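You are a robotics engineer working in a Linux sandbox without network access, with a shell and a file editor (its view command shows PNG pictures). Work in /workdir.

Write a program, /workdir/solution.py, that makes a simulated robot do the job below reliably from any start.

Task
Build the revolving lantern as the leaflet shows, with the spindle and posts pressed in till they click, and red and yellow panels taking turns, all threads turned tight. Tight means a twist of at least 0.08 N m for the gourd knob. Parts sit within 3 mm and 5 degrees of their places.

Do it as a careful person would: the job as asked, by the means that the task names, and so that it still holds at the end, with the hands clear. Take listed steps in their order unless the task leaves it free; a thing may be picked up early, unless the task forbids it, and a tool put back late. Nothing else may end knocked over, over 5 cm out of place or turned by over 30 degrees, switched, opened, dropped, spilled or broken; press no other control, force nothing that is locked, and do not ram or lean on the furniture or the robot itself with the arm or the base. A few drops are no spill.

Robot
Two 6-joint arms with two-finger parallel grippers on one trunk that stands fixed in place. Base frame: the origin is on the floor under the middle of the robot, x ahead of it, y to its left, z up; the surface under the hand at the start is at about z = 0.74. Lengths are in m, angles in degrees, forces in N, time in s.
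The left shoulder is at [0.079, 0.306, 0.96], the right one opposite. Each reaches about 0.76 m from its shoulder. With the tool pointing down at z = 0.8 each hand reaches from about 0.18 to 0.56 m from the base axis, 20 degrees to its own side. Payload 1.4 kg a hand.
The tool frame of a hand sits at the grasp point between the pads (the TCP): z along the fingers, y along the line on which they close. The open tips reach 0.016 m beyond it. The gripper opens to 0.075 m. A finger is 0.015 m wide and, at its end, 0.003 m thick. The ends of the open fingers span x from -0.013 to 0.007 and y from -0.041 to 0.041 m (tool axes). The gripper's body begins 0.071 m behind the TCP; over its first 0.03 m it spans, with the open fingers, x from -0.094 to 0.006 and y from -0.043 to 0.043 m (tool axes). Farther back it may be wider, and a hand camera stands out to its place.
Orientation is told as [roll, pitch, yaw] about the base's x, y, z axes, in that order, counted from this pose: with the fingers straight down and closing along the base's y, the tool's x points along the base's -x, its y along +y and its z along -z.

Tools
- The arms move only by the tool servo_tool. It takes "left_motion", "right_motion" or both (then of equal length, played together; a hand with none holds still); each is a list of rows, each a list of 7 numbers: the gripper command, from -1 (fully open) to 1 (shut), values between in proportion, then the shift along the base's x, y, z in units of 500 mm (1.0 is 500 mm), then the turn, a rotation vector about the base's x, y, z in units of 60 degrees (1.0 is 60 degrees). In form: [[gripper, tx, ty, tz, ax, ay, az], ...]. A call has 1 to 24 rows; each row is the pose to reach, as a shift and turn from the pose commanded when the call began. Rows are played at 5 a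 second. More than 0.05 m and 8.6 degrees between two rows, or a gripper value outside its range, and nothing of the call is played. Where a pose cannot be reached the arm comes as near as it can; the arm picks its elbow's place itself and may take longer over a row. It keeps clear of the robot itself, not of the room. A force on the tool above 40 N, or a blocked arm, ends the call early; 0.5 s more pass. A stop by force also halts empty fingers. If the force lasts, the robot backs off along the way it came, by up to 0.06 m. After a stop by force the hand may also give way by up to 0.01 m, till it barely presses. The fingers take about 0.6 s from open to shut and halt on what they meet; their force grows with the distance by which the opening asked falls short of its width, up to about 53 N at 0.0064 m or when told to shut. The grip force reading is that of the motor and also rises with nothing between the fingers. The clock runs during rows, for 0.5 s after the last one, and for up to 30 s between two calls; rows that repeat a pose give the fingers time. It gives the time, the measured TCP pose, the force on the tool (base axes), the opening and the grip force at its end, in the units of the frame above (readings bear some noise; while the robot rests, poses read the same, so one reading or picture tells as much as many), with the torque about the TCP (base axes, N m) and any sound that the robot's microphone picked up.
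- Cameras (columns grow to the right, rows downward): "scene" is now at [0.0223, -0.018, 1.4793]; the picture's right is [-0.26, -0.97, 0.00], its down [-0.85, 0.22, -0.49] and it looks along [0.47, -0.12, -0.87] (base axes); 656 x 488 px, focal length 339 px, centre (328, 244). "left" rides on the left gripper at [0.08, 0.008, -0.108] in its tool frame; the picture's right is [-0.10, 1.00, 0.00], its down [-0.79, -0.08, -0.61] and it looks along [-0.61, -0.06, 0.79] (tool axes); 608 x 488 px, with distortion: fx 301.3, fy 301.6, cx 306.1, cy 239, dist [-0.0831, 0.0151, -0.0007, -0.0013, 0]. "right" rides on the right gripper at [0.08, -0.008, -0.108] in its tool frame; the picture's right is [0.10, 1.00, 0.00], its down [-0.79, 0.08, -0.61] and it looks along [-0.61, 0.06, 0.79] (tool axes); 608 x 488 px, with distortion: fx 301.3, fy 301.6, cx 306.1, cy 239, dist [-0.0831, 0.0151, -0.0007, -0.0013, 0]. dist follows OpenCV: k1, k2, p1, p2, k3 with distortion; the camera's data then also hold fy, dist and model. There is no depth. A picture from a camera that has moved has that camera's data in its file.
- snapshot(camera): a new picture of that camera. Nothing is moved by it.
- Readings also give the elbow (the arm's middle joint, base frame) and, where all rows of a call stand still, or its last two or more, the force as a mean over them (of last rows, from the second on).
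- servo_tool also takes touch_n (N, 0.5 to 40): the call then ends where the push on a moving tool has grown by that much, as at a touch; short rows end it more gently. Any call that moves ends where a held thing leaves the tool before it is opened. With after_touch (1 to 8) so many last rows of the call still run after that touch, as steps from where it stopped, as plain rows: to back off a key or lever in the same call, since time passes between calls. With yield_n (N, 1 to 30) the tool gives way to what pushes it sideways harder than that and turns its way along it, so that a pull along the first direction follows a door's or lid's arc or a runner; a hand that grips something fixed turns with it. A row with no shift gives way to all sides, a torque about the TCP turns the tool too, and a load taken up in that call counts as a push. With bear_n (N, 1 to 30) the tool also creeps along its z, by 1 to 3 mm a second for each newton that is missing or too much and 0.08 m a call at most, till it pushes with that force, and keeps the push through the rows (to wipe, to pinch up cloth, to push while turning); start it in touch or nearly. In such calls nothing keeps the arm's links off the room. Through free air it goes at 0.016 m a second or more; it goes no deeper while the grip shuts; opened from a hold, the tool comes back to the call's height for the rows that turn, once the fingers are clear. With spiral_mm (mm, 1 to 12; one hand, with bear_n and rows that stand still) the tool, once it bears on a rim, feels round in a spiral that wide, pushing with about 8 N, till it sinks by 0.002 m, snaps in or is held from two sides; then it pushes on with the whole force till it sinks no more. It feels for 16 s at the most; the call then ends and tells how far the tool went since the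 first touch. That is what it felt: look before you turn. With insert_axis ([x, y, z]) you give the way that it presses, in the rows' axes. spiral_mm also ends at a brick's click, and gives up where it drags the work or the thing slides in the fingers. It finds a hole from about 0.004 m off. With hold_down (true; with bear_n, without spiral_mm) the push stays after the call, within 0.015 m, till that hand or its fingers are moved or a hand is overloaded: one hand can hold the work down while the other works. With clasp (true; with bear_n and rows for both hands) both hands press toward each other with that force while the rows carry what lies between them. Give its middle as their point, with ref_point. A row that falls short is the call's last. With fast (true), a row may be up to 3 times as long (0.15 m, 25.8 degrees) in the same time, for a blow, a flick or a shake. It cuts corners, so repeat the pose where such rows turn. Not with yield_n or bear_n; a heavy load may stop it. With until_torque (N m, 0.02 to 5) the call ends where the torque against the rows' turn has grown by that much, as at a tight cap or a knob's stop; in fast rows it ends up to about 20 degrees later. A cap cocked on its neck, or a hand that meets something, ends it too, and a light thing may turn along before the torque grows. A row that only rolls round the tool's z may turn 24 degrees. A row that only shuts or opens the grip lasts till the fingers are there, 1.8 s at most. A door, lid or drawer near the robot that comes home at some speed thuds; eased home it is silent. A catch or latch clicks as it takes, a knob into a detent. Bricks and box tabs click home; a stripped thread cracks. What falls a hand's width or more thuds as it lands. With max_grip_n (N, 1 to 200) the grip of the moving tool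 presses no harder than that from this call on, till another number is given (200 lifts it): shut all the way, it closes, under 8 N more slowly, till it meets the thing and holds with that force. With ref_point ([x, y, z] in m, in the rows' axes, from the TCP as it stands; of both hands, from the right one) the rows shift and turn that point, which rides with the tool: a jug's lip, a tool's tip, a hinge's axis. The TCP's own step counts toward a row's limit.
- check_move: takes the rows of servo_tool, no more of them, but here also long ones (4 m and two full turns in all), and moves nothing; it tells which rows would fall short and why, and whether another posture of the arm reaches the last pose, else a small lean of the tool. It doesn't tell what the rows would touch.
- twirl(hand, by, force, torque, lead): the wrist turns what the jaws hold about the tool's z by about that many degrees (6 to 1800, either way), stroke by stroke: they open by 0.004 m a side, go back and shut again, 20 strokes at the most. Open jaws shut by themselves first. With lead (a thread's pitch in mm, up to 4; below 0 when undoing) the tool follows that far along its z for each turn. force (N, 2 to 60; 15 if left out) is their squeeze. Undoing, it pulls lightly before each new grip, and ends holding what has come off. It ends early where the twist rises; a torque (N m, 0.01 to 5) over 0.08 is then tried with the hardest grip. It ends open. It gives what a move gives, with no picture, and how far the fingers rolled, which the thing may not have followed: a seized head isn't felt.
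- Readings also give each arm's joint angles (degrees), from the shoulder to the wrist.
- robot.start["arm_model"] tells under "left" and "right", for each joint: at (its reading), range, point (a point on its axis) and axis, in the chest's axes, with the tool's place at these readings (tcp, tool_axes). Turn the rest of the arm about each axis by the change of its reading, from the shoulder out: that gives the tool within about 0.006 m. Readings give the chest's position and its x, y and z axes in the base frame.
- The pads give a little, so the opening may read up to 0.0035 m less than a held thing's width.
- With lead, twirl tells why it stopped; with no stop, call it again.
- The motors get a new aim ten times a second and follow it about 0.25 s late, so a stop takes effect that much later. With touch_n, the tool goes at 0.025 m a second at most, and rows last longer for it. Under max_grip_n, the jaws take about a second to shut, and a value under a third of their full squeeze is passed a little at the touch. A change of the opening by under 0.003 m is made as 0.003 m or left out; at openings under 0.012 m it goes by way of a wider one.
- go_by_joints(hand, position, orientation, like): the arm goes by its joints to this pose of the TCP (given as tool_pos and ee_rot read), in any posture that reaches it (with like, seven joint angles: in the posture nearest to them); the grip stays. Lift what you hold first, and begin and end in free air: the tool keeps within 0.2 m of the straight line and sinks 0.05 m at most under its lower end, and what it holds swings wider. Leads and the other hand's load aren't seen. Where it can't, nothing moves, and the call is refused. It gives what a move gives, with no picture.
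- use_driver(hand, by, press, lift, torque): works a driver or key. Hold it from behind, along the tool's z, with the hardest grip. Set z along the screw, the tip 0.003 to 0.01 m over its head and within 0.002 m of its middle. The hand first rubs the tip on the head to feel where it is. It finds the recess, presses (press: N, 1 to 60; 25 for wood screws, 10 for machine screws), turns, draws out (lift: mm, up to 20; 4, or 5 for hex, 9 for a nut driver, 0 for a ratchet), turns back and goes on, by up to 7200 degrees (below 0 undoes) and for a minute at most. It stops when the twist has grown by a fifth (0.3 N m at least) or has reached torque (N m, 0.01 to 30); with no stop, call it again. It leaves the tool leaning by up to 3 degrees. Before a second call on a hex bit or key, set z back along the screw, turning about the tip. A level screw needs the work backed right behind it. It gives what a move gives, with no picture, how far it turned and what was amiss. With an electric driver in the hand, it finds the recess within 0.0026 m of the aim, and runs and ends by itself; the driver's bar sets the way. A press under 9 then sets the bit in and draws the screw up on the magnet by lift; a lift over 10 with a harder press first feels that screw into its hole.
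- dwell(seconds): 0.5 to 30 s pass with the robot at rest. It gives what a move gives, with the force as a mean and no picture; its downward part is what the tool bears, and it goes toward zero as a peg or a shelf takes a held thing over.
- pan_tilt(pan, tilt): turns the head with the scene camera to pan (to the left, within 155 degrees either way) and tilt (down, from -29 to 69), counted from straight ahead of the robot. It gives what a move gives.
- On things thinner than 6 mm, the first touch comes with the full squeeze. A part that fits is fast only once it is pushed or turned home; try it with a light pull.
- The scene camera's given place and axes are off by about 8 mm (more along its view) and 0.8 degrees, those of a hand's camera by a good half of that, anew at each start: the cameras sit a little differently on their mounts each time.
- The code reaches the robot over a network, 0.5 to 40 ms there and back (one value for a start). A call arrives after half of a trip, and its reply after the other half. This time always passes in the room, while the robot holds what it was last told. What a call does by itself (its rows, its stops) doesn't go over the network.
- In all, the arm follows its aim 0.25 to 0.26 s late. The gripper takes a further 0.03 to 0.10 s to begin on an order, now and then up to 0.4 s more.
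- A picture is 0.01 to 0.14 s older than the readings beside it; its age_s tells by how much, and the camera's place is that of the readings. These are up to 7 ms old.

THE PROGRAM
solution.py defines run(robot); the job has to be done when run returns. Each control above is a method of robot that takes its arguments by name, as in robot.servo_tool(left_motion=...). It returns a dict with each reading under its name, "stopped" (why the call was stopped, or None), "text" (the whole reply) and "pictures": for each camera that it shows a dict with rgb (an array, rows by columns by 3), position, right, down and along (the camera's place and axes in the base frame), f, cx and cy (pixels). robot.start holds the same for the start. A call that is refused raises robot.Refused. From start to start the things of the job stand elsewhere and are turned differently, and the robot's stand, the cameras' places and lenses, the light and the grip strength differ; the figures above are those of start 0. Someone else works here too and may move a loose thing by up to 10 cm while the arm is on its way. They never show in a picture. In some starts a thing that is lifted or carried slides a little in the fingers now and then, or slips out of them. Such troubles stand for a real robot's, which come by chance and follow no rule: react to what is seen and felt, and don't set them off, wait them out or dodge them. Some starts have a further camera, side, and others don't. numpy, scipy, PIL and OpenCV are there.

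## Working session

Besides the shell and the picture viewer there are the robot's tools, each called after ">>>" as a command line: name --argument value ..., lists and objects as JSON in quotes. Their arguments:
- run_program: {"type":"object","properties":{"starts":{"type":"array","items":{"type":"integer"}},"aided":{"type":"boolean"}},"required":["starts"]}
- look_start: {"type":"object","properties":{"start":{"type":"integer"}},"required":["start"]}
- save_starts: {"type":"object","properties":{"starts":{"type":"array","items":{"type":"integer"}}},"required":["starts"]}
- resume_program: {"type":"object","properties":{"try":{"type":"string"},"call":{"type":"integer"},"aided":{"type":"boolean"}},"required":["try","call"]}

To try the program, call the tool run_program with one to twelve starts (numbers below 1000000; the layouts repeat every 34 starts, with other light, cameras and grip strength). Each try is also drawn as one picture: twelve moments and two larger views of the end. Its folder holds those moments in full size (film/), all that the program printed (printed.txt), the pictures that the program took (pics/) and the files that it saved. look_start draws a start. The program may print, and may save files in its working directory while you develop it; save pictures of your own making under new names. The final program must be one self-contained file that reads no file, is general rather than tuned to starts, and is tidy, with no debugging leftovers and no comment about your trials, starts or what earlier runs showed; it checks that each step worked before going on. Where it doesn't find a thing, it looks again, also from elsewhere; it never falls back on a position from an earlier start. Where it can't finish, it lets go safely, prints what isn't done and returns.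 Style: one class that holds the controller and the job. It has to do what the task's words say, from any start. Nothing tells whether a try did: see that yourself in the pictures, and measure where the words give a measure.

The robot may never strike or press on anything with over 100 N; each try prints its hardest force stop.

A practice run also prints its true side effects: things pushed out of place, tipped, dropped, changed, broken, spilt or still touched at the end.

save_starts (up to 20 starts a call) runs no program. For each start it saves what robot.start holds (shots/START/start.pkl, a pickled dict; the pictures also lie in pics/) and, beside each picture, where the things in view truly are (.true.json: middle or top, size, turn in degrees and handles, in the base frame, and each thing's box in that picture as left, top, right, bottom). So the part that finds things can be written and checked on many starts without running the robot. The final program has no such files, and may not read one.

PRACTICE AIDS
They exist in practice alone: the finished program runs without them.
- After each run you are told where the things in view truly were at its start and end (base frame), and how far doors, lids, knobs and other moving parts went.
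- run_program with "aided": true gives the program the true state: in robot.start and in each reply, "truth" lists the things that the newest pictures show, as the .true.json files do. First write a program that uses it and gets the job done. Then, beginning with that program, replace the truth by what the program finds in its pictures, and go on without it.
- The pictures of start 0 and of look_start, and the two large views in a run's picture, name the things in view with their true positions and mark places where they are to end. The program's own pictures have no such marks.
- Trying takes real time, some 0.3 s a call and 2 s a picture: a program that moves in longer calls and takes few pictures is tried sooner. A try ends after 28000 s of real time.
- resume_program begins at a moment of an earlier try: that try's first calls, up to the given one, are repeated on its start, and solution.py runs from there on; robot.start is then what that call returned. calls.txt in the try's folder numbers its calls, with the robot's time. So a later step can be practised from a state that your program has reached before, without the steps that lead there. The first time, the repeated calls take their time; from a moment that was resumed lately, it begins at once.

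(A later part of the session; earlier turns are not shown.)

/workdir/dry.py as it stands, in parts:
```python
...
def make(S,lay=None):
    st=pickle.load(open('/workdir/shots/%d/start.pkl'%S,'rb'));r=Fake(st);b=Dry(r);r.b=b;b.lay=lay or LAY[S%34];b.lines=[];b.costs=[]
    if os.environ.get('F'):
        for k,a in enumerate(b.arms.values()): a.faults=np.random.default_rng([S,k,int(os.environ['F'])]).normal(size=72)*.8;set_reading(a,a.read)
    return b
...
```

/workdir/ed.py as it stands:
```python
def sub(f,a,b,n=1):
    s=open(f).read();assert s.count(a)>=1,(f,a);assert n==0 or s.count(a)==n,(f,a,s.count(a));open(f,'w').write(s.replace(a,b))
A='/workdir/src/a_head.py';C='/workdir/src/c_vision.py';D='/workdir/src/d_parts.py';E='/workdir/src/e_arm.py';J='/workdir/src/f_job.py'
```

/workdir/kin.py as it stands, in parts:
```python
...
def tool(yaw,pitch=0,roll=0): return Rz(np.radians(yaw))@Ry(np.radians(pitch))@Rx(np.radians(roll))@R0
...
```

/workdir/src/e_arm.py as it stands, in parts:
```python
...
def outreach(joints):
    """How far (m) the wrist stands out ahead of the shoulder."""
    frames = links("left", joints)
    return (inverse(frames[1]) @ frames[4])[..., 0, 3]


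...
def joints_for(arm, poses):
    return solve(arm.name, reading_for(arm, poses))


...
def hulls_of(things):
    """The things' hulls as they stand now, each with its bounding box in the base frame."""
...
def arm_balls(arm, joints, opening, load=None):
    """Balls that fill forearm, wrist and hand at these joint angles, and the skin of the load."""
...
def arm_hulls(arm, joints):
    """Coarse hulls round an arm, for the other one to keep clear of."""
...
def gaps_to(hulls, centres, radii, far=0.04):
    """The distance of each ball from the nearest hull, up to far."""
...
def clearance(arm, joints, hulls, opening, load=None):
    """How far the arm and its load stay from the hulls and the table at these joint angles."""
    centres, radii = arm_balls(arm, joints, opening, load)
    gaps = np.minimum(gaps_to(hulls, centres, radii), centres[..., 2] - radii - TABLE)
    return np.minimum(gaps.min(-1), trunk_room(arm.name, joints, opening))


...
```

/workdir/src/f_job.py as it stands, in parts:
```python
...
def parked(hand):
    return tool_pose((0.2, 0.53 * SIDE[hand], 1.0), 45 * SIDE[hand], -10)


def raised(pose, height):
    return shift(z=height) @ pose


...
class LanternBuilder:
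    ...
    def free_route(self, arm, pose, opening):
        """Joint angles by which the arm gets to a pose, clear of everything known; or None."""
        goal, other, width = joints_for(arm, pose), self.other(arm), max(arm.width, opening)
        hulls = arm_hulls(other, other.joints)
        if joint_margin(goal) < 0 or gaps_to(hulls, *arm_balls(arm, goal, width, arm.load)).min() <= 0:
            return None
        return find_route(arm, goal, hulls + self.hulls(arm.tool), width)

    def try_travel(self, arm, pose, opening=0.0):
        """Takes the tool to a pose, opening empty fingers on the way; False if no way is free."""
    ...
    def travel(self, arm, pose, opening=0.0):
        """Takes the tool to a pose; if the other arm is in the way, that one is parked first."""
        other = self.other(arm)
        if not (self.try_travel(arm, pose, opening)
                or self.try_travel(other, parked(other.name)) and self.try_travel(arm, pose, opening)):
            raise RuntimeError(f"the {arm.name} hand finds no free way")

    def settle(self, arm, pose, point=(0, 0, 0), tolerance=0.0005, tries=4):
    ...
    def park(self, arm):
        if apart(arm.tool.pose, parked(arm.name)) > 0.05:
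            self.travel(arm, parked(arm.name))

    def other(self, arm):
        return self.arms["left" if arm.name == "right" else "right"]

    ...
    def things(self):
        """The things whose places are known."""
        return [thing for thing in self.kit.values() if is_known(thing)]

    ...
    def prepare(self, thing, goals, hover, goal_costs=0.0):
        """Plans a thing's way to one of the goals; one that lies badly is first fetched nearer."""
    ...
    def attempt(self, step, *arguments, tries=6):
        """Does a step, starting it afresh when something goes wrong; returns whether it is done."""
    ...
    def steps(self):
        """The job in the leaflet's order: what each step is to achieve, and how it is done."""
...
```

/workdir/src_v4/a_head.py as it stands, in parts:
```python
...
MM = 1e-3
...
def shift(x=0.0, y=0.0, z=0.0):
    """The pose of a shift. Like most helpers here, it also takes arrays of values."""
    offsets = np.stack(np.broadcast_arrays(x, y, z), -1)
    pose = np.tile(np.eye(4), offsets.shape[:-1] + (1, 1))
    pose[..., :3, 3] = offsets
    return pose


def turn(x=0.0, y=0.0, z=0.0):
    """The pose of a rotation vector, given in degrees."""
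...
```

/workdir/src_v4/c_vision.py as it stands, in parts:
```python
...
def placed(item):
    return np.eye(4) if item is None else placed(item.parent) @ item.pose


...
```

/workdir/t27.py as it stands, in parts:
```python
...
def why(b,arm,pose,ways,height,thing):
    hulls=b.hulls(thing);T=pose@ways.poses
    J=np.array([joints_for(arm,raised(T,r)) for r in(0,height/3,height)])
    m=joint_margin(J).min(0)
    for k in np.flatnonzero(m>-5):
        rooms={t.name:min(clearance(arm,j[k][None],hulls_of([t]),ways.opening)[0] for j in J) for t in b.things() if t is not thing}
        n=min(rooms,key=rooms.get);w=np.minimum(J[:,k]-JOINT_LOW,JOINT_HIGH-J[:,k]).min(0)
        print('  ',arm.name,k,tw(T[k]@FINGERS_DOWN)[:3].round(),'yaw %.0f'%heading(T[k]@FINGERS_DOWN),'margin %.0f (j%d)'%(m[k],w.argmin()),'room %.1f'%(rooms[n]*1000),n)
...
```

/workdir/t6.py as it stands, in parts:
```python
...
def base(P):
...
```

```bash
cd /workdir && cat > t47.py <<'EOF'
from t27 import *
b=make(15)
for aim,*step in b.steps():
    if 'crown' in aim: break
    assert b.attempt(*step)
t=b.kit['crown'];print(tw(t.pose),tw(b.base.pose))
way=FITTINGS['crown']
p=b.prepare(t,b.base.pose@way.seats,way.clear+.018);print(p.cost,p.arm.name,tw(placed(t)@p.grasp@FINGERS_DOWN))
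for a in b.arms.values(): print(a.name,tw(a.tool.pose@FINGERS_DOWN),a.joints.round())
arm=p.arm;goal=raised(placed(t)@p.grasp,p.ways.approach);q=joints_for(arm,goal);print(q.round(),outreach(q))
for w in (arm.width,p.ways.opening):
  print(w,{x.name:round(1000*clearance(arm,q[None],hulls_of([x]),w)[0]) for x in b.things() if clearance(arm,q[None],hulls_of([x]),w)[0]<.03})
o=b.other(arm);print(gaps_to(arm_hulls(o,o.joints),*arm_balls(arm,q,.056)).min())
b.park(o);print(gaps_to(arm_hulls(o,o.joints),*arm_balls(arm,q,.056)).min(),b.free_route(arm,goal,.056))
print('pick')
for a in b.arms.values(): why(b,a,placed(t),GRASPS['crown'],.045,t)
EOF
F=2 python3 t47.py | head -60
```

```text
[293.   188.   740.     0.     0.    32.25] [319.99 -59.99 740.     0.     0.   -17.29]
1.4543851968514716 right [290.87 185.7  766.86   8.24 -18.85  46.76]
left [149.04 105.6  978.63 -10.12 -42.63 -25.43] [ 83. -36. 134.  56. 125.  51.]
right [264.49  -5.17 919.08   9.31 -23.82  42.02] [ 55.   8. 107.  41.  95.  14.]
[64. 63. 43. 56. 96. 19.] 0.5098848606420017
0.022 {'crown': 13, 'trunk': 24}
0.056 {'crown': 19, 'trunk': 24}
-0.013022528944171066
0.04 [[-55.342   0.406  96.027  74.545  88.651  -8.05 ]
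 [ 53.455  51.695  39.857  61.458  98.288   7.922]
 [ 64.451  62.551  38.738  60.113  95.932  18.963]
 [ 64.451  62.52   43.341  55.54   95.932  18.963]]
pick
   left 0 [292. 187. 768.] yaw 32 margin 36 (j2) room 8.4 trunk
   left 1 [293. 188. 768.] yaw 32 margin 42 (j2) room 12.4 base
   left 2 [290. 186. 767.] yaw 32 margin 30 (j2) room -7.4 trunk
   left 3 [290. 186. 766.] yaw 32 margin 26 (j2) room -18.4 trunk
   left 4 [292. 187. 768.] yaw 47 margin 36 (j2) room 11.7 base
   left 5 [293. 188. 768.] yaw 47 margin 40 (j2) room 12.4 base
   left 6 [291. 186. 767.] yaw 47 margin 33 (j2) room 11.0 base
   left 7 [291. 185. 766.] yaw 47 margin 31 (j2) room 5.3 trunk
   left 8 [292. 187. 768.] yaw 62 margin 32 (j5) room 11.7 base
   left 9 [293. 188. 768.] yaw 62 margin 37 (j2) room 12.4 base
   left 10 [292. 185. 767.] yaw 62 margin 25 (j5) room 10.9 base
   left 11 [291. 185. 766.] yaw 62 margin 17 (j5) room 10.6 base
   left 12 [293. 186. 768.] yaw 77 margin 17 (j5) room 11.7 base
   left 13 [293. 188. 768.] yaw 77 margin 24 (j5) room 12.4 base
   left 14 [292. 185. 767.] yaw 77 margin 9 (j5) room 8.3 post 6
   left 15 [292. 185. 766.] yaw 77 margin 1 (j5) room 3.1 post 6
   left 16 [293. 186. 768.] yaw 92 margin 1 (j5) room 8.0 post 6
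   left 17 [293. 188. 768.] yaw 92 margin 8 (j5) room 12.4 base
   left 48 [294. 189. 768.] yaw -148 margin -1 (j5) room 11.7 base
   left 49 [293. 188. 768.] yaw -148 margin 6 (j5) room 12.4 base
   left 52 [294. 189. 768.] yaw -133 margin 14 (j5) room 11.7 base
   left 53 [293. 188. 768.] yaw -133 margin 22 (j5) room 12.4 base
   left 54 [295. 190. 767.] yaw -133 margin 7 (j5) room 10.9 base
   left 55 [295. 191. 766.] yaw -133 margin -2 (j5) room 10.5 base
   left 56 [294. 189. 768.] yaw -118 margin 30 (j5) room 11.8 base
   left 57 [293. 188. 768.] yaw -118 margin 36 (j2) room 12.4 base
   left 58 [294. 191. 767.] yaw -118 margin 22 (j5) room 10.9 base
   left 59 [295. 191. 766.] yaw -118 margin 14 (j5) room 10.5 base
   left 60 [293. 190. 768.] yaw -103 margin 36 (j2) room 11.8 base
   left 61 [293. 188. 768.] yaw -103 margin 39 (j2) room 12.4 base
   left 62 [294. 191. 767.] yaw -103 margin 35 (j2) room 10.9 base
   left 63 [294. 191. 766.] yaw -103 margin 31 (j5) room 10.6 base
   left 64 [293. 190. 768.] yaw -88 margin 36 (j2) room 11.8 base
   left 65 [293. 188. 768.] yaw -88 margin 41 (j2) room 12.4 base
   left 66 [293. 191. 767.] yaw -88 margin 32 (j2) room 10.9 base
   left 67 [293. 191. 766.] yaw -88 margin 29 (j2) room 10.6 base
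   left 68 [293. 190. 768.] yaw -73 margin 36 (j2) room 11.8 base
   left 69 [293. 188. 768.] yaw -73 margin 44 (j2) room 12.4 base
   left 70 [292. 191. 767.] yaw -73 margin 29 (j2) room 10.9 base
   left 71 [292. 191. 766.] yaw -73 margin 24 (j2) room 10.6 base
   left 72 [292. 189. 768.] yaw -58 margin 36 (j2) room 11.8 base
   left 73 [293. 188. 768.] yaw -58 margin 45 (j2) room 12.4 base
   left 74 [291. 191. 767.] yaw -58 margin 27 (j2) room 10.9 base
   left 75 [291. 191. 766.] yaw -58 margin 19 (j2) room 10.6 base
   left 76 [292. 189. 768.] yaw -43 margin 36 (j2) room 11.8 base
   left 77 [293. 188. 768.] yaw -43 margin 46 (j2) room 12.4 base
   left 78 [291. 190. 767.] yaw -43 margin 26 (j2) room 2.0 base
```

```bash
cd /workdir && python3 - <<'EOF'
from ed import *
sub(J,'''        """Takes the tool to a pose; if the other arm is in the way, that one is parked first."""
        other = self.other(arm)
        if not (self.try_travel(arm, pose, opening)
                or self.try_travel(other, parked(other.name)) and self.try_travel(arm, pose, opening)):
            raise RuntimeError(f"the {arm.name} hand finds no free way")
''','''        """Takes the tool to a pose; if the arms are in each other's way, they are parked first."""
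        for aside in ([], [self.other(arm)], [arm, self.other(arm)]):
            cleared = all(self.try_travel(each, parked(each.name)) for each in aside)
            if cleared and self.try_travel(arm, pose, opening):
                return
        raise RuntimeError(f"the {arm.name} hand finds no free way")
''')
EOF
F=2 python3 dry.py "[15]"; cat > t49.py <<'EOF'
# base moved after a given step
from dry import *
import io,contextlib
for S,after,d in eval(sys.argv[1]):
    b=make(S);o=io.StringIO();ok=True;t0=time.time()
    with contextlib.redirect_stdout(o):
        for aim,*step in b.steps():
            if not b.attempt(*step): ok=False;break
            if after in aim:
                after='zzz';b.base.pose=shift(d[0]*MM,d[1]*MM)@b.base.pose@turn(z=d[2])
    print(S,d,'OK' if ok else 'FAILED at '+aim,'sim %.0f cpu %.0f'%(b.robot.t,time.time()-t0),' '.join('%s%s:%s%.0f'%(n[:2],n[-1] if ' ' in n else '',h,c) for n,h,c in b.costs),flush=True)
    for l in dict.fromkeys(b.lines):
        if l.startswith(('  ','no')): print('   ',l[:150])
EOF
export OMP_NUM_THREADS=1; (F=1 python3 t49.py "[(0,'rotor',(0,80,0)),(0,'rotor',(0,-80,0)),(0,'rotor',(60,0,0)),(0,'rotor',(-40,0,0)),(0,'rotor',(0,0,20))]" > d0.txt & F=1 python3 t49.py "[(3,'post 6',(0,50,0)),(3,'post 6',(0,-50,0)),(3,'post 6',(40,0,10)),(3,'post 6',(-30,-30,-15)),(3,'post 6',(40,40,-25))]" > d1.txt; wait); cat d0.txt d1.txt
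```

```text
15 The lantern is built. sim 607 cpu 9 calls 346 base [320. -60. -17.] ba:r1 ri:r8 pa1:r5 pa3:r5 kn:r3 kn:r2
0 (0, 80, 0) OK sim 631 cpu 7 ba:r1 sp:l2 ri:r8 ro:r0 po1:l1 po2:l1 po3:l1 po4:l2 po5:l1 po6:l0 pa1:r4 pa2:r3 pa5:r1 pa6:r4 pa6:l3 pa3:r2 pa4:r1 cr:l0 kn:r4 kn:r2
0 (0, -80, 0) OK sim 620 cpu 7 ba:r1 sp:l2 ri:r8 ro:r0 po1:r2 po2:l3 po3:l4 po4:l2 po5:l1 po6:l0 pa1:r5 pa2:r3 pa5:r1 pa6:r9 pa6:l8 pa3:r2 pa4:r1 cr:l2 kn:r4 kn:r2
0 (60, 0, 0) OK sim 616 cpu 7 ba:r1 sp:l2 ri:r8 ro:r0 po1:r2 po2:l1 po3:l3 po4:l1 po5:l1 po6:l0 pa1:r4 pa2:r3 pa5:r1 pa6:r6 pa6:l5 pa3:r2 pa4:r1 cr:l1 kn:r4 kn:r2
0 (-40, 0, 0) FAILED at post 4 is pressed in sim 262 cpu 6 ba:r1 sp:l2 ri:r8 ro:r0 po1:l1 po2:l2 po2:r1 po3:l1 po4:l41
      TROUBLE ('post 4', np.int64(180)) the post 4 does not click in ['press']
      unreachable left 0.000 -0.9 ['attempt', 'attempt', 'back_off', 'move', 'servo']
      unreachable left 0.000 -10.3 ['attempt', 'attempt', 'back_off', 'move', 'servo']
      unreachable left 0.000 -8.5 ['enter', 'travel', '<genexpr>', 'try_travel', 'servo']
0 (0, 0, 20) OK sim 644 cpu 8 ba:r1 sp:l2 ri:r8 ro:r0 po1:l2 po2:l3 po3:l3 po4:l1 po5:l1 po6:l0 pa5:r5 pa5:l3 pa1:r2 pa2:r1 pa6:r5 pa6:l3 pa3:r1 pa4:r1 cr:l1 kn:r4 kn:r2
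3 (0, 50, 0) OK sim 600 cpu 8 sp:l1 ri:r8 ro:r1 po1:l2 po2:l1 po3:l1 po4:l2 po5:l1 po6:l0 pa1:r4 pa1:l3 pa5:r2 pa2:r1 pa4:r4 pa3:r2 pa6:r1 cr:l1 kn:r4 kn:r2
3 (0, -50, 0) OK sim 558 cpu 8 sp:l1 ri:r8 ro:r1 po1:l2 po2:l1 po3:l1 po4:l2 po5:l1 po6:l0 pa5:r5 pa1:r3 pa2:r2 pa4:r3 pa3:r3 pa6:r1 cr:l2 kn:r4 kn:r2
3 (40, 0, 10) OK sim 590 cpu 8 sp:l1 ri:r8 ro:r1 po1:l2 po2:l1 po3:l1 po4:l2 po5:l1 po6:l0 pa1:r6 pa1:l5 pa5:r1 pa2:r1 pa4:r4 pa3:r3 pa6:r1 cr:l2 kn:r4 kn:r2
3 (-30, -30, -15) OK sim 591 cpu 8 sp:l1 ri:r8 ro:r1 po1:l2 po2:l1 po3:l1 po4:l2 po5:l1 po6:l0 pa1:r6 pa1:l3 pa5:r1 pa2:r1 pa4:r4 pa3:r2 pa6:r1 cr:l1 kn:r4 kn:r2
      no watcher for crown
3 (40, 40, -25) OK sim 627 cpu 8 sp:l1 ri:r8 ro:r1 po1:l2 po2:l1 po3:l1 po4:l2 po5:l1 po6:l0 pa1:r4 pa1:l3 pa5:r1 pa2:r1 pa6:r6 pa6:l4 pa4:r2 pa3:r2 cr:l1 kn:r4 kn:r2
```

>>> run_program --starts '[308,310,327,317,319,321,322,324,325,326,328,331]'

```text
start 308: the program ran to its end; ended at 638 s after 579 calls; force stops 0; side effects: none; picture: runs/027_start308/film.png
truly, at the start (base frame, m): lantern base middle [0.36, -0.05, 0.756], turned -90.0 degrees; candle ring middle [0.241, -0.396, 0.756], turned 41.0 degrees; paper rotor middle [0.227, -0.249, 0.778], turned -80.0 degrees; red lantern panel middle [0.46, -0.222, 0.81], turned 0.0 degrees; yellow lantern panel middle [0.46, -0.306, 0.81], turned 0.0 degrees; red lantern panel middle [0.46, -0.26, 0.81], turned 0.0 degrees; yellow lantern panel middle [0.46, -0.348, 0.81], turned 0.0 degrees; red lantern panel middle [0.46, -0.386, 0.81], turned 0.0 degrees; yellow lantern panel middle [0.46, -0.428, 0.81], turned 0.0 degrees; lantern crown middle [0.273, 0.228, 0.762], turned -97.0 degrees; lantern spindle middle [0.465, 0.11, 0.806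], turned -90.0 degrees; grooved post middle [0.465, 0.35, 0.824], turned -90.0 degrees; grooved post middle [0.465, 0.31, 0.824], turned -90.0 degrees; grooved post middle [0.465, 0.27, 0.824], turned -90.0 degrees; grooved post middle [0.465, 0.23, 0.824], turned -90.0 degrees; grooved post middle [0.465, 0.19, 0.824], turned -90.0 degrees
truly, at the end (base frame, m): lantern base middle [0.317, -0.068, 0.756], turned -78.0 degrees; candle ring middle [0.318, -0.067, 0.775], turned 42.0 degrees; paper rotor middle [0.317, -0.068, 0.857], turned -17.0 degrees; red lantern panel middle [0.394, -0.052, 0.835], turned 102.0 degrees; yellow lantern panel middle [0.342, 0.006, 0.835], turned -18.0 degrees; red lantern panel middle [0.266, -0.01, 0.835], turned 42.0 degrees; yellow lantern panel middle [0.37, -0.126, 0.835], turned 42.0 degrees; red lantern panel middle [0.293, -0.142, 0.835], turned -18.0 degrees; yellow lantern panel middle [0.241, -0.084, 0.835], turned 102.0 degrees; lantern crown middle [0.317, -0.069, 0.923], turned -79.0 degrees; grooved post middle [0.299, 0.02, 0.837], turned -138.0 degrees; grooved post middle [0.384, -0.008, 0.837], turned -79.0 degrees; grooved post middle [0.232, -0.04, 0.837], turned -140.0 degrees; grooved post middle [0.403, -0.096, 0.837], turned 162.0 degrees; grooved post middle [0.25, -0.128, 0.837], turned -79.0 degrees; grooved post middle [0.335, -0.156, 0.837], turned 161.0 degrees
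The lantern is built.

start 310: the program ran to its end; ended at 652 s after 606 calls; force stops 0; side effects: none; picture: runs/027_start310/film.png
truly, at the start (base frame, m): lantern base middle [0.428, -0.115, 0.756], turned -172.0 degrees; candle ring middle [0.411, -0.57, 0.756], turned -163.0 degrees; paper rotor middle [0.331, -0.438, 0.778], turned -105.0 degrees; red lantern panel middle [0.46, -0.272, 0.81], turned 0.0 degrees; yellow lantern panel middle [0.46, -0.356, 0.81], turned 0.0 degrees; red lantern panel middle [0.46, -0.31, 0.81], turned 0.0 degrees; yellow lantern panel middle [0.46, -0.398, 0.81], turned 0.0 degrees; red lantern panel middle [0.46, -0.436, 0.81], turned 0.0 degrees; yellow lantern panel middle [0.46, -0.478, 0.81], turned 0.0 degrees; lantern crown middle [0.291, 0.229, 0.762], turned -92.0 degrees; lantern spindle middle [0.465, 0.06, 0.806], turned -90.0 degrees; grooved post middle [0.465, 0.3, 0.824], turned -90.0 degrees; grooved post middle [0.465, 0.26, 0.824], turned -90.0 degrees; grooved post middle [0.465, 0.22, 0.824], turned -90.0 degrees; grooved post middle [0.465, 0.18, 0.824], turned -90.0 degrees; grooved post middle [0.465, 0.14, 0.824], turned -90.0 degrees
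truly, at the end (base frame, m): lantern base middle [0.308, -0.054, 0.756], turned 164.0 degrees; candle ring middle [0.309, -0.054, 0.775], turned -91.0 degrees; paper rotor middle [0.308, -0.054, 0.857], turned 15.0 degrees; red lantern panel middle [0.287, -0.129, 0.835], turned -16.0 degrees; yellow lantern panel middle [0.329, 0.021, 0.835], turned -16.0 degrees; red lantern panel middle [0.254, 0.003, 0.835], turned 44.0 degrees; yellow lantern panel middle [0.363, -0.11, 0.835], turned 44.0 degrees; red lantern panel middle [0.384, -0.035, 0.835], turned 104.0 degrees; yellow lantern panel middle [0.233, -0.073, 0.835], turned 104.0 degrees; lantern crown middle [0.308, -0.054, 0.923], turned -136.0 degrees; lantern spindle middle [0.308, -0.054, 0.822], turned -151.0 degrees; grooved post middle [0.286, 0.033, 0.837], turned -136.0 degrees; grooved post middle [0.373, 0.009, 0.837], turned -76.0 degrees; grooved post middle [0.221, -0.029, 0.837], turned -76.0 degrees; grooved post middle [0.395, -0.078, 0.837], turned -77.0 degrees; grooved post middle [0.244, -0.117, 0.837], turned -77.0 degrees
Trouble: the panel 2 does not seem to sit right.
The lantern is built.

start 327: the program ran to its end; ended at 669 s after 600 calls; force stops 0; side effects: none; picture: runs/027_start327/film.png
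truly, at the start (base frame, m): lantern base middle [0.353, 0.009, 0.756], turned 179.0 degrees; candle ring middle [0.626, -0.41, 0.756], turned -111.0 degrees; paper rotor middle [0.321, -0.355, 0.778], turned 90.0 degrees; red lantern panel middle [0.51, -0.172, 0.81], turned 0.0 degrees; yellow lantern panel middle [0.51, -0.256, 0.81], turned 0.0 degrees; red lantern panel middle [0.51, -0.21, 0.81], turned 0.0 degrees; yellow lantern panel middle [0.51, -0.298, 0.81], turned 0.0 degrees; red lantern panel middle [0.51, -0.336, 0.81], turned 0.0 degrees; yellow lantern panel middle [0.51, -0.378, 0.81], turned 0.0 degrees; lantern crown middle [0.364, 0.327, 0.762], turned -88.0 degrees; lantern spindle middle [0.515, 0.16, 0.806], turned -90.0 degrees; grooved post middle [0.515, 0.4, 0.824], turned -90.0 degrees; grooved post middle [0.515, 0.36, 0.824], turned -90.0 degrees; grooved post middle [0.515, 0.32, 0.824], turned -90.0 degrees; grooved post middle [0.515, 0.28, 0.824], turned -90.0 degrees; grooved post middle [0.515, 0.24, 0.824], turned -90.0 degrees
truly, at the end (base frame, m): lantern base middle [0.316, -0.042, 0.756], turned 165.0 degrees; candle ring middle [0.316, -0.043, 0.775], turned 135.0 degrees; paper rotor middle [0.315, -0.042, 0.857], turned 150.0 degrees; red lantern panel middle [0.261, 0.014, 0.835], turned 45.0 degrees; yellow lantern panel middle [0.336, 0.034, 0.835], turned -15.0 degrees; red lantern panel middle [0.391, -0.021, 0.835], turned 105.0 degrees; yellow lantern panel middle [0.371, -0.097, 0.835], turned 45.0 degrees; red lantern panel middle [0.296, -0.117, 0.835], turned -15.0 degrees; yellow lantern panel middle [0.241, -0.062, 0.835], turned 105.0 degrees; lantern crown middle [0.316, -0.042, 0.923], turned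 -136.0 degrees; lantern spindle middle [0.316, -0.042, 0.822], turned -135.0 degrees; grooved post middle [0.292, 0.045, 0.837], turned -135.0 degrees; grooved post middle [0.379, 0.021, 0.837], turned -75.0 degrees; grooved post middle [0.229, -0.019, 0.837], turned -74.0 degrees; grooved post middle [0.402, -0.065, 0.837], turned -74.0 degrees; grooved post middle [0.252, -0.106, 0.837], turned -76.0 degrees
The lantern is built.

start 317: the program ran to its end; ended at 658 s after 589 calls; force stops 0; side effects: none; picture: runs/027_start317/film.png
truly, at the start (base frame, m): lantern base middle [0.36, -0.05, 0.756], turned -90.0 degrees; candle ring middle [0.465, -0.54, 0.756], turned -9.0 degrees; paper rotor middle [0.28, -0.252, 0.778], turned 105.0 degrees; red lantern panel middle [0.46, -0.222, 0.81], turned 0.0 degrees; yellow lantern panel middle [0.46, -0.306, 0.81], turned 0.0 degrees; red lantern panel middle [0.46, -0.26, 0.81], turned 0.0 degrees; yellow lantern panel middle [0.46, -0.348, 0.81], turned 0.0 degrees; red lantern panel middle [0.46, -0.386, 0.81], turned 0.0 degrees; yellow lantern panel middle [0.46, -0.428, 0.81], turned 0.0 degrees; lantern crown middle [0.281, 0.252, 0.762], turned -99.0 degrees; lantern spindle middle [0.465, 0.11, 0.806], turned -90.0 degrees; grooved post middle [0.465, 0.35, 0.824], turned -90.0 degrees; grooved post middle [0.465, 0.31, 0.824], turned -90.0 degrees; grooved post middle [0.465, 0.27, 0.824], turned -90.0 degrees; grooved post middle [0.465, 0.23, 0.824], turned -90.0 degrees; grooved post middle [0.465, 0.19, 0.824], turned -90.0 degrees
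truly, at the end (base frame, m): lantern base middle [0.328, -0.045, 0.756], turned -78.0 degrees; candle ring middle [0.328, -0.044, 0.775], turned -123.0 degrees; paper rotor middle [0.328, -0.045, 0.857], turned 130.0 degrees; red lantern panel middle [0.404, -0.028, 0.835], turned 102.0 degrees; yellow lantern panel middle [0.352, 0.03, 0.835], turned -17.0 degrees; red lantern panel middle [0.275, 0.013, 0.835], turned 42.0 degrees; yellow lantern panel middle [0.38, -0.102, 0.835], turned 42.0 degrees; red lantern panel middle [0.304, -0.119, 0.835], turned -18.0 degrees; yellow lantern panel middle [0.251, -0.062, 0.835], turned 102.0 degrees; lantern crown middle [0.328, -0.045, 0.923], turned -78.0 degrees; grooved post middle [0.309, 0.043, 0.837], turned -136.0 degrees; grooved post middle [0.394, 0.016, 0.837], turned -77.0 degrees; grooved post middle [0.242, -0.017, 0.837], turned -77.0 degrees; grooved post middle [0.413, -0.072, 0.837], turned -78.0 degrees; grooved post middle [0.261, -0.105, 0.837], turned -78.0 degrees; grooved post middle [0.347, -0.133, 0.837], turned 162.0 degrees
The lantern is built.

start 319: the program ran to its end; ended at 644 s after 584 calls; force stops 0; side effects: none; picture: runs/027_start319/film.png
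truly, at the start (base frame, m): lantern base middle [0.36, -0.05, 0.756], turned -90.0 degrees; candle ring middle [0.389, -0.503, 0.756], turned 113.0 degrees; paper rotor middle [0.3, -0.239, 0.778], turned -94.0 degrees; red lantern panel middle [0.46, -0.222, 0.81], turned 0.0 degrees; yellow lantern panel middle [0.46, -0.306, 0.81], turned 0.0 degrees; red lantern panel middle [0.46, -0.26, 0.81], turned 0.0 degrees; yellow lantern panel middle [0.46, -0.348, 0.81], turned 0.0 degrees; red lantern panel middle [0.46, -0.386, 0.81], turned 0.0 degrees; yellow lantern panel middle [0.46, -0.428, 0.81], turned 0.0 degrees; lantern crown middle [0.256, 0.227, 0.762], turned -89.0 degrees; lantern spindle middle [0.465, 0.11, 0.806], turned -90.0 degrees; grooved post middle [0.465, 0.35, 0.824], turned -90.0 degrees; grooved post middle [0.465, 0.31, 0.824], turned -90.0 degrees; grooved post middle [0.465, 0.27, 0.824], turned -90.0 degrees; grooved post middle [0.465, 0.23, 0.824], turned -90.0 degrees; grooved post middle [0.465, 0.19, 0.824], turned -90.0 degrees
truly, at the end (base frame, m): lantern base middle [0.329, -0.054, 0.756], turned -76.0 degrees; candle ring middle [0.328, -0.053, 0.775], turned 149.0 degrees; paper rotor middle [0.328, -0.054, 0.857], turned -66.0 degrees; red lantern panel middle [0.383, -0.109, 0.835], turned 44.0 degrees; yellow lantern panel middle [0.404, -0.035, 0.835], turned 104.0 degrees; red lantern panel middle [0.254, -0.072, 0.835], turned 104.0 degrees; yellow lantern panel middle [0.275, 0.003, 0.835], turned 44.0 degrees; red lantern panel middle [0.35, 0.021, 0.835], turned -16.0 degrees; yellow lantern panel middle [0.308, -0.128, 0.835], turned -16.0 degrees; lantern crown middle [0.329, -0.054, 0.923], turned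 -76.0 degrees; lantern spindle middle [0.329, -0.054, 0.822], turned -135.0 degrees; grooved post middle [0.307, 0.033, 0.837], turned -136.0 degrees; grooved post middle [0.393, 0.009, 0.837], turned -76.0 degrees; grooved post middle [0.242, -0.029, 0.837], turned -76.0 degrees; grooved post middle [0.415, -0.078, 0.837], turned 165.0 degrees; grooved post middle [0.264, -0.117, 0.837], turned -76.0 degrees
The lantern is built.

start 321: the program ran to its end; ended at 666 s after 611 calls; force stops 0; side effects: none; picture: runs/027_start321/film.png
truly, at the start (base frame, m): lantern base middle [0.37, -0.11, 0.756], turned 2.0 degrees; candle ring middle [0.402, -0.579, 0.756], turned -138.0 degrees; paper rotor middle [0.268, -0.331, 0.778], turned -5.0 degrees; red lantern panel middle [0.46, -0.272, 0.81], turned 0.0 degrees; yellow lantern panel middle [0.46, -0.356, 0.81], turned 0.0 degrees; red lantern panel middle [0.46, -0.31, 0.81], turned 0.0 degrees; yellow lantern panel middle [0.46, -0.398, 0.81], turned 0.0 degrees; red lantern panel middle [0.46, -0.436, 0.81], turned 0.0 degrees; yellow lantern panel middle [0.46, -0.478, 0.81], turned 0.0 degrees; lantern crown middle [0.293, 0.188, 0.762], turned -88.0 degrees; lantern spindle middle [0.465, 0.06, 0.806], turned -90.0 degrees; grooved post middle [0.465, 0.3, 0.824], turned -90.0 degrees; grooved post middle [0.465, 0.26, 0.824], turned -90.0 degrees; grooved post middle [0.465, 0.22, 0.824], turned -90.0 degrees; grooved post middle [0.465, 0.18, 0.824], turned -90.0 degrees; grooved post middle [0.465, 0.14, 0.824], turned -90.0 degrees
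truly, at the end (base frame, m): lantern base middle [0.309, -0.06, 0.756], turned -18.0 degrees; candle ring middle [0.309, -0.059, 0.775], turned -63.0 degrees; paper rotor middle [0.309, -0.06, 0.857], turned 52.0 degrees; red lantern panel middle [0.385, -0.043, 0.835], turned 102.0 degrees; yellow lantern panel middle [0.333, 0.015, 0.835], turned -18.0 degrees; red lantern panel middle [0.285, -0.134, 0.835], turned -18.0 degrees; yellow lantern panel middle [0.362, -0.118, 0.835], turned 42.0 degrees; red lantern panel middle [0.257, -0.001, 0.835], turned 42.0 degrees; yellow lantern panel middle [0.233, -0.076, 0.835], turned 102.0 degrees; lantern crown middle [0.309, -0.06, 0.923], turned -79.0 degrees; lantern spindle middle [0.309, -0.06, 0.822], turned -153.0 degrees; grooved post middle [0.29, 0.028, 0.837], turned -137.0 degrees; grooved post middle [0.376, 0.0, 0.837], turned -78.0 degrees; grooved post middle [0.223, -0.032, 0.837], turned -78.0 degrees; grooved post middle [0.394, -0.088, 0.837], turned -78.0 degrees; grooved post middle [0.242, -0.12, 0.837], turned -78.0 degrees
Trouble: the knob is not where it was.
The lantern is built.

start 322: the program ran to its end; ended at 636 s after 595 calls; force stops 0; side effects: none; picture: runs/027_start322/film.png
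truly, at the start (base frame, m): lantern base middle [0.412, -0.039, 0.756], turned -90.0 degrees; candle ring middle [0.262, -0.489, 0.756], turned -158.0 degrees; paper rotor middle [0.313, -0.309, 0.778], turned -69.0 degrees; red lantern panel middle [0.51, -0.222, 0.81], turned 0.0 degrees; yellow lantern panel middle [0.51, -0.306, 0.81], turned 0.0 degrees; red lantern panel middle [0.51, -0.26, 0.81], turned 0.0 degrees; yellow lantern panel middle [0.51, -0.348, 0.81], turned 0.0 degrees; red lantern panel middle [0.51, -0.386, 0.81], turned 0.0 degrees; yellow lantern panel middle [0.51, -0.428, 0.81], turned 0.0 degrees; lantern crown middle [0.33, 0.267, 0.762], turned -91.0 degrees; lantern spindle middle [0.515, 0.11, 0.806], turned -90.0 degrees; grooved post middle [0.515, 0.35, 0.824], turned -90.0 degrees; grooved post middle [0.515, 0.31, 0.824], turned -90.0 degrees; grooved post middle [0.515, 0.27, 0.824], turned -90.0 degrees; grooved post middle [0.515, 0.23, 0.824], turned -90.0 degrees; grooved post middle [0.515, 0.19, 0.824], turned -90.0 degrees
truly, at the end (base frame, m): lantern base middle [0.324, -0.055, 0.756], turned -76.0 degrees; candle ring middle [0.325, -0.054, 0.775], turned -2.0 degrees; paper rotor middle [0.324, -0.054, 0.857], turned -27.0 degrees; red lantern panel middle [0.302, -0.129, 0.835], turned -16.0 degrees; yellow lantern panel middle [0.347, 0.02, 0.835], turned -16.0 degrees; red lantern panel middle [0.271, 0.002, 0.835], turned 43.0 degrees; yellow lantern panel middle [0.378, -0.111, 0.835], turned 43.0 degrees; red lantern panel middle [0.4, -0.036, 0.835], turned 103.0 degrees; yellow lantern panel middle [0.249, -0.073, 0.835], turned 104.0 degrees; lantern crown middle [0.324, -0.055, 0.923], turned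 -137.0 degrees; lantern spindle middle [0.324, -0.055, 0.822], turned -135.0 degrees; grooved post middle [0.303, 0.033, 0.837], turned -136.0 degrees; grooved post middle [0.389, 0.007, 0.837], turned -76.0 degrees; grooved post middle [0.238, -0.029, 0.837], turned -137.0 degrees; grooved post middle [0.41, -0.08, 0.837], turned -77.0 degrees; grooved post middle [0.259, -0.117, 0.837], turned -76.0 degrees
The lantern is built.

start 324: the program ran to its end; ended at 667 s after 617 calls; force stops 0; side effects: none; picture: runs/027_start324/film.png
truly, at the start (base frame, m): lantern base middle [0.366, 0.02, 0.756], turned 94.0 degrees; candle ring middle [0.355, -0.517, 0.756], turned 122.0 degrees; paper rotor middle [0.328, -0.226, 0.778], turned -168.0 degrees; red lantern panel middle [0.51, -0.172, 0.81], turned 0.0 degrees; yellow lantern panel middle [0.51, -0.256, 0.81], turned 0.0 degrees; red lantern panel middle [0.51, -0.21, 0.81], turned 0.0 degrees; yellow lantern panel middle [0.51, -0.298, 0.81], turned 0.0 degrees; red lantern panel middle [0.51, -0.336, 0.81], turned 0.0 degrees; yellow lantern panel middle [0.51, -0.378, 0.81], turned 0.0 degrees; lantern crown middle [0.373, 0.317, 0.762], turned -91.0 degrees; lantern spindle middle [0.515, 0.16, 0.806], turned -90.0 degrees; grooved post middle [0.515, 0.4, 0.824], turned -90.0 degrees; grooved post middle [0.515, 0.36, 0.824], turned -90.0 degrees; grooved post middle [0.515, 0.32, 0.824], turned -90.0 degrees; grooved post middle [0.515, 0.28, 0.824], turned -90.0 degrees; grooved post middle [0.515, 0.24, 0.824], turned -90.0 degrees
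truly, at the end (base frame, m): lantern base middle [0.312, -0.042, 0.756], turned 105.0 degrees; candle ring middle [0.312, -0.041, 0.775], turned 76.0 degrees; paper rotor middle [0.311, -0.042, 0.857], turned -138.0 degrees; red lantern panel middle [0.237, -0.063, 0.835], turned 106.0 degrees; yellow lantern panel middle [0.387, -0.02, 0.835], turned 105.0 degrees; red lantern panel middle [0.367, -0.096, 0.835], turned 45.0 degrees; yellow lantern panel middle [0.256, 0.013, 0.835], turned 45.0 degrees; red lantern panel middle [0.332, 0.034, 0.835], turned -14.0 degrees; yellow lantern panel middle [0.293, -0.117, 0.835], turned -14.0 degrees; lantern crown middle [0.312, -0.042, 0.923], turned -135.0 degrees; grooved post middle [0.288, 0.045, 0.837], turned -134.0 degrees; grooved post middle [0.375, 0.022, 0.837], turned -75.0 degrees; grooved post middle [0.225, -0.019, 0.837], turned -75.0 degrees; grooved post middle [0.399, -0.064, 0.837], turned -74.0 degrees; grooved post middle [0.249, -0.106, 0.837], turned -74.0 degrees; grooved post middle [0.336, -0.129, 0.837], turned -74.0 degrees
Trouble: the knob is not where it was.
The lantern is built.

start 325: the program ran to its end; ended at 669 s after 587 calls; force stops 0; side effects: none; picture: runs/027_start325/film.png
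truly, at the start (base frame, m): lantern base middle [0.36, -0.15, 0.756], turned -90.0 degrees; candle ring middle [0.332, -0.482, 0.756], turned -103.0 degrees; paper rotor middle [0.244, -0.34, 0.778], turned -91.0 degrees; red lantern panel middle [0.46, -0.322, 0.81], turned 0.0 degrees; yellow lantern panel middle [0.46, -0.406, 0.81], turned 0.0 degrees; red lantern panel middle [0.46, -0.36, 0.81], turned 0.0 degrees; yellow lantern panel middle [0.46, -0.448, 0.81], turned 0.0 degrees; red lantern panel middle [0.46, -0.486, 0.81], turned 0.0 degrees; yellow lantern panel middle [0.46, -0.528, 0.81], turned 0.0 degrees; lantern crown middle [0.32, 0.146, 0.762], turned -87.0 degrees; lantern spindle middle [0.465, 0.01, 0.806], turned -90.0 degrees; grooved post middle [0.465, 0.25, 0.824], turned -90.0 degrees; grooved post middle [0.465, 0.21, 0.824], turned -90.0 degrees; grooved post middle [0.465, 0.17, 0.824], turned -90.0 degrees; grooved post middle [0.465, 0.13, 0.824], turned -90.0 degrees; grooved post middle [0.465, 0.09, 0.824], turned -90.0 degrees
truly, at the end (base frame, m): lantern base middle [0.317, -0.104, 0.756], turned -80.0 degrees; candle ring middle [0.317, -0.103, 0.775], turned 70.0 degrees; paper rotor middle [0.317, -0.103, 0.857], turned -12.0 degrees; red lantern panel middle [0.344, -0.03, 0.835], turned -20.0 degrees; yellow lantern panel middle [0.393, -0.09, 0.835], turned 100.0 degrees; red lantern panel middle [0.24, -0.117, 0.835], turned 100.0 degrees; yellow lantern panel middle [0.267, -0.043, 0.835], turned 39.0 degrees; red lantern panel middle [0.367, -0.163, 0.835], turned 40.0 degrees; yellow lantern panel middle [0.29, -0.177, 0.835], turned -20.0 degrees; lantern crown middle [0.317, -0.104, 0.923], turned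 -81.0 degrees; grooved post middle [0.301, -0.015, 0.837], turned -140.0 degrees; grooved post middle [0.386, -0.046, 0.837], turned -80.0 degrees; grooved post middle [0.232, -0.072, 0.837], turned -141.0 degrees; grooved post middle [0.401, -0.135, 0.837], turned -80.0 degrees; grooved post middle [0.248, -0.161, 0.837], turned -81.0 degrees; grooved post middle [0.332, -0.192, 0.837], turned -140.0 degrees
The lantern is built.

start 326: the program ran to its end; ended at 670 s after 614 calls; force stops 0; side effects: none; picture: runs/027_start326/film.png
truly, at the start (base frame, m): lantern base middle [0.38, -0.036, 0.756], turned 85.0 degrees; candle ring middle [0.364, -0.452, 0.756], turned -41.0 degrees; paper rotor middle [0.259, -0.25, 0.778], turned -92.0 degrees; red lantern panel middle [0.46, -0.222, 0.81], turned 0.0 degrees; yellow lantern panel middle [0.46, -0.306, 0.81], turned 0.0 degrees; red lantern panel middle [0.46, -0.26, 0.81], turned 0.0 degrees; yellow lantern panel middle [0.46, -0.348, 0.81], turned 0.0 degrees; red lantern panel middle [0.46, -0.386, 0.81], turned 0.0 degrees; yellow lantern panel middle [0.46, -0.428, 0.81], turned 0.0 degrees; lantern crown middle [0.311, 0.282, 0.762], turned -94.0 degrees; lantern spindle middle [0.465, 0.11, 0.806], turned -90.0 degrees; grooved post middle [0.465, 0.35, 0.824], turned -90.0 degrees; grooved post middle [0.465, 0.31, 0.824], turned -90.0 degrees; grooved post middle [0.465, 0.27, 0.824], turned -90.0 degrees; grooved post middle [0.465, 0.23, 0.824], turned -90.0 degrees; grooved post middle [0.465, 0.19, 0.824], turned -90.0 degrees
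truly, at the end (base frame, m): lantern base middle [0.32, -0.052, 0.756], turned 104.0 degrees; paper rotor middle [0.32, -0.052, 0.857], turned -78.0 degrees; red lantern panel middle [0.266, 0.005, 0.835], turned 44.0 degrees; yellow lantern panel middle [0.342, 0.023, 0.835], turned -16.0 degrees; red lantern panel middle [0.299, -0.126, 0.835], turned -16.0 degrees; yellow lantern panel middle [0.375, -0.108, 0.835], turned 44.0 degrees; red lantern panel middle [0.396, -0.033, 0.835], turned 104.0 degrees; yellow lantern panel middle [0.245, -0.07, 0.835], turned 104.0 degrees; lantern crown middle [0.32, -0.052, 0.923], turned -137.0 degrees; lantern spindle middle [0.32, -0.052, 0.822], turned -136.0 degrees; grooved post middle [0.299, 0.036, 0.837], turned -136.0 degrees; grooved post middle [0.385, 0.01, 0.837], turned -76.0 degrees; grooved post middle [0.234, -0.026, 0.837], turned -137.0 degrees; grooved post middle [0.407, -0.077, 0.837], turned -76.0 degrees; grooved post middle [0.255, -0.114, 0.837], turned -76.0 degrees; grooved post middle [0.341, -0.139, 0.837], turned 163.0 degrees
Trouble: no hand can bring the knob to its place.
Trouble: no hand can bring the knob to its place.
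The lantern is built.

start 328: the program ran to its end; ended at 509 s after 404 calls; force stops 0; side effects: lantern post is still touched; picture: runs/027_start328/film.png
truly, at the start (base frame, m): lantern base middle [0.41, -0.05, 0.756], turned -90.0 degrees; candle ring middle [0.387, -0.434, 0.756], turned 110.0 degrees; paper rotor middle [0.36, -0.248, 0.778], turned -107.0 degrees; red lantern panel middle [0.51, -0.222, 0.81], turned 0.0 degrees; yellow lantern panel middle [0.51, -0.306, 0.81], turned 0.0 degrees; red lantern panel middle [0.51, -0.26, 0.81], turned 0.0 degrees; yellow lantern panel middle [0.51, -0.348, 0.81], turned 0.0 degrees; red lantern panel middle [0.51, -0.386, 0.81], turned 0.0 degrees; yellow lantern panel middle [0.51, -0.428, 0.81], turned 0.0 degrees; lantern crown middle [0.361, 0.258, 0.762], turned -95.0 degrees; lantern spindle middle [0.515, 0.11, 0.806], turned -90.0 degrees; grooved post middle [0.515, 0.35, 0.824], turned -90.0 degrees; grooved post middle [0.515, 0.31, 0.824], turned -90.0 degrees; grooved post middle [0.515, 0.27, 0.824], turned -90.0 degrees; grooved post middle [0.515, 0.23, 0.824], turned -90.0 degrees; grooved post middle [0.515, 0.19, 0.824], turned -90.0 degrees
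truly, at the end (base frame, m): lantern base middle [0.238, 0.499, 0.845], turned -109.0 degrees; candle ring middle [0.24, 0.502, 0.863], turned 90.0 degrees; paper rotor middle [0.253, 0.512, 0.943], turned -146.0 degrees; red lantern panel middle [0.51, -0.222, 0.81], turned 0.0 degrees; yellow lantern panel middle [0.51, -0.306, 0.81], turned 0.0 degrees; red lantern panel middle [0.51, -0.26, 0.81], turned 0.0 degrees; yellow lantern panel middle [0.51, -0.348, 0.81], turned 0.0 degrees; red lantern panel middle [0.51, -0.386, 0.81], turned 0.0 degrees; yellow lantern panel middle [0.51, -0.428, 0.81], turned 0.0 degrees; lantern crown middle [0.353, 0.254, 0.762], turned -96.0 degrees; lantern spindle middle [0.247, 0.506, 0.909], turned -169.0 degrees; grooved post middle [0.516, 0.38, 0.823], turned -90.0 degrees; grooved post middle [0.511, 0.243, 0.769], turned -145.0 degrees; grooved post middle [0.561, 0.395, 0.749], turned -17.0 degrees; grooved post middle [0.565, 0.334, 0.749], turned -19.0 degrees; grooved post middle [0.162, 0.492, 0.939], turned -108.0 degrees
Trouble: the post 2 does not click in.
Trouble: the base is not where it was.
Trouble: the base is nowhere to be seen.
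Trouble: the base is nowhere to be seen.
Trouble: the base is nowhere to be seen.
Trouble: the base is nowhere to be seen.
Trouble: the post 2 does not go in.
Trouble: the post 2 does not go in.
Trouble: the left hand finds no free way.
Trouble: the left hand finds no free way.
Not done: the job has stopped before post 2 is pressed in; the later steps are left, too.

start 331: the program ran to its end; ended at 483 s after 488 calls; force stops 0; side effects: none; picture: runs/027_start331/film.png
truly, at the start (base frame, m): lantern base middle [0.38, -0.008, 0.756], turned -81.0 degrees; candle ring middle [0.307, -0.364, 0.756], turned 60.0 degrees; paper rotor middle [0.352, -0.23, 0.778], turned 164.0 degrees; red lantern panel middle [0.51, -0.172, 0.81], turned 0.0 degrees; yellow lantern panel middle [0.51, -0.256, 0.81], turned 0.0 degrees; red lantern panel middle [0.51, -0.21, 0.81], turned 0.0 degrees; yellow lantern panel middle [0.51, -0.298, 0.81], turned 0.0 degrees; red lantern panel middle [0.51, -0.336, 0.81], turned 0.0 degrees; yellow lantern panel middle [0.51, -0.378, 0.81], turned 0.0 degrees; lantern crown middle [0.346, 0.318, 0.762], turned -101.0 degrees; lantern spindle middle [0.515, 0.16, 0.806], turned -90.0 degrees; grooved post middle [0.515, 0.4, 0.824], turned -90.0 degrees; grooved post middle [0.515, 0.36, 0.824], turned -90.0 degrees; grooved post middle [0.515, 0.32, 0.824], turned -90.0 degrees; grooved post middle [0.515, 0.28, 0.824], turned -90.0 degrees; grooved post middle [0.515, 0.24, 0.824], turned -90.0 degrees
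truly, at the end (base frame, m): lantern base middle [0.318, -0.041, 0.756], turned -75.0 degrees; candle ring middle [0.318, -0.041, 0.775], turned 60.0 degrees; paper rotor middle [0.318, -0.04, 0.857], turned -168.0 degrees; red lantern panel middle [0.243, -0.061, 0.835], turned 105.0 degrees; yellow lantern panel middle [0.393, -0.021, 0.835], turned 105.0 degrees; red lantern panel middle [0.374, -0.096, 0.835], turned 45.0 degrees; yellow lantern panel middle [0.263, 0.015, 0.835], turned 45.0 degrees; red lantern panel middle [0.338, 0.034, 0.835], turned -15.0 degrees; yellow lantern panel middle [0.297, -0.116, 0.835], turned -15.0 degrees; lantern crown middle [0.317, -0.041, 0.923], turned -135.0 degrees; lantern spindle middle [0.318, -0.041, 0.822], turned -134.0 degrees; grooved post middle [0.294, 0.046, 0.837], turned -135.0 degrees; grooved post middle [0.381, 0.023, 0.837], turned 167.0 degrees; grooved post middle [0.231, -0.018, 0.837], turned -75.0 degrees; grooved post middle [0.405, -0.064, 0.837], turned -75.0 degrees; grooved post middle [0.254, -0.105, 0.837], turned -75.0 degrees
Trouble: no hand can bring the knob to its place.
Trouble: no hand can bring the knob to its place.
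Trouble: no hand can bring the knob to its place.
Trouble: no hand can bring the knob to its place.
Trouble: no hand can bring the knob to its place.
Trouble: no hand can bring the knob to its place.
Not done: the job has stopped before the knob is screwed tight; the later steps are left, too.
```

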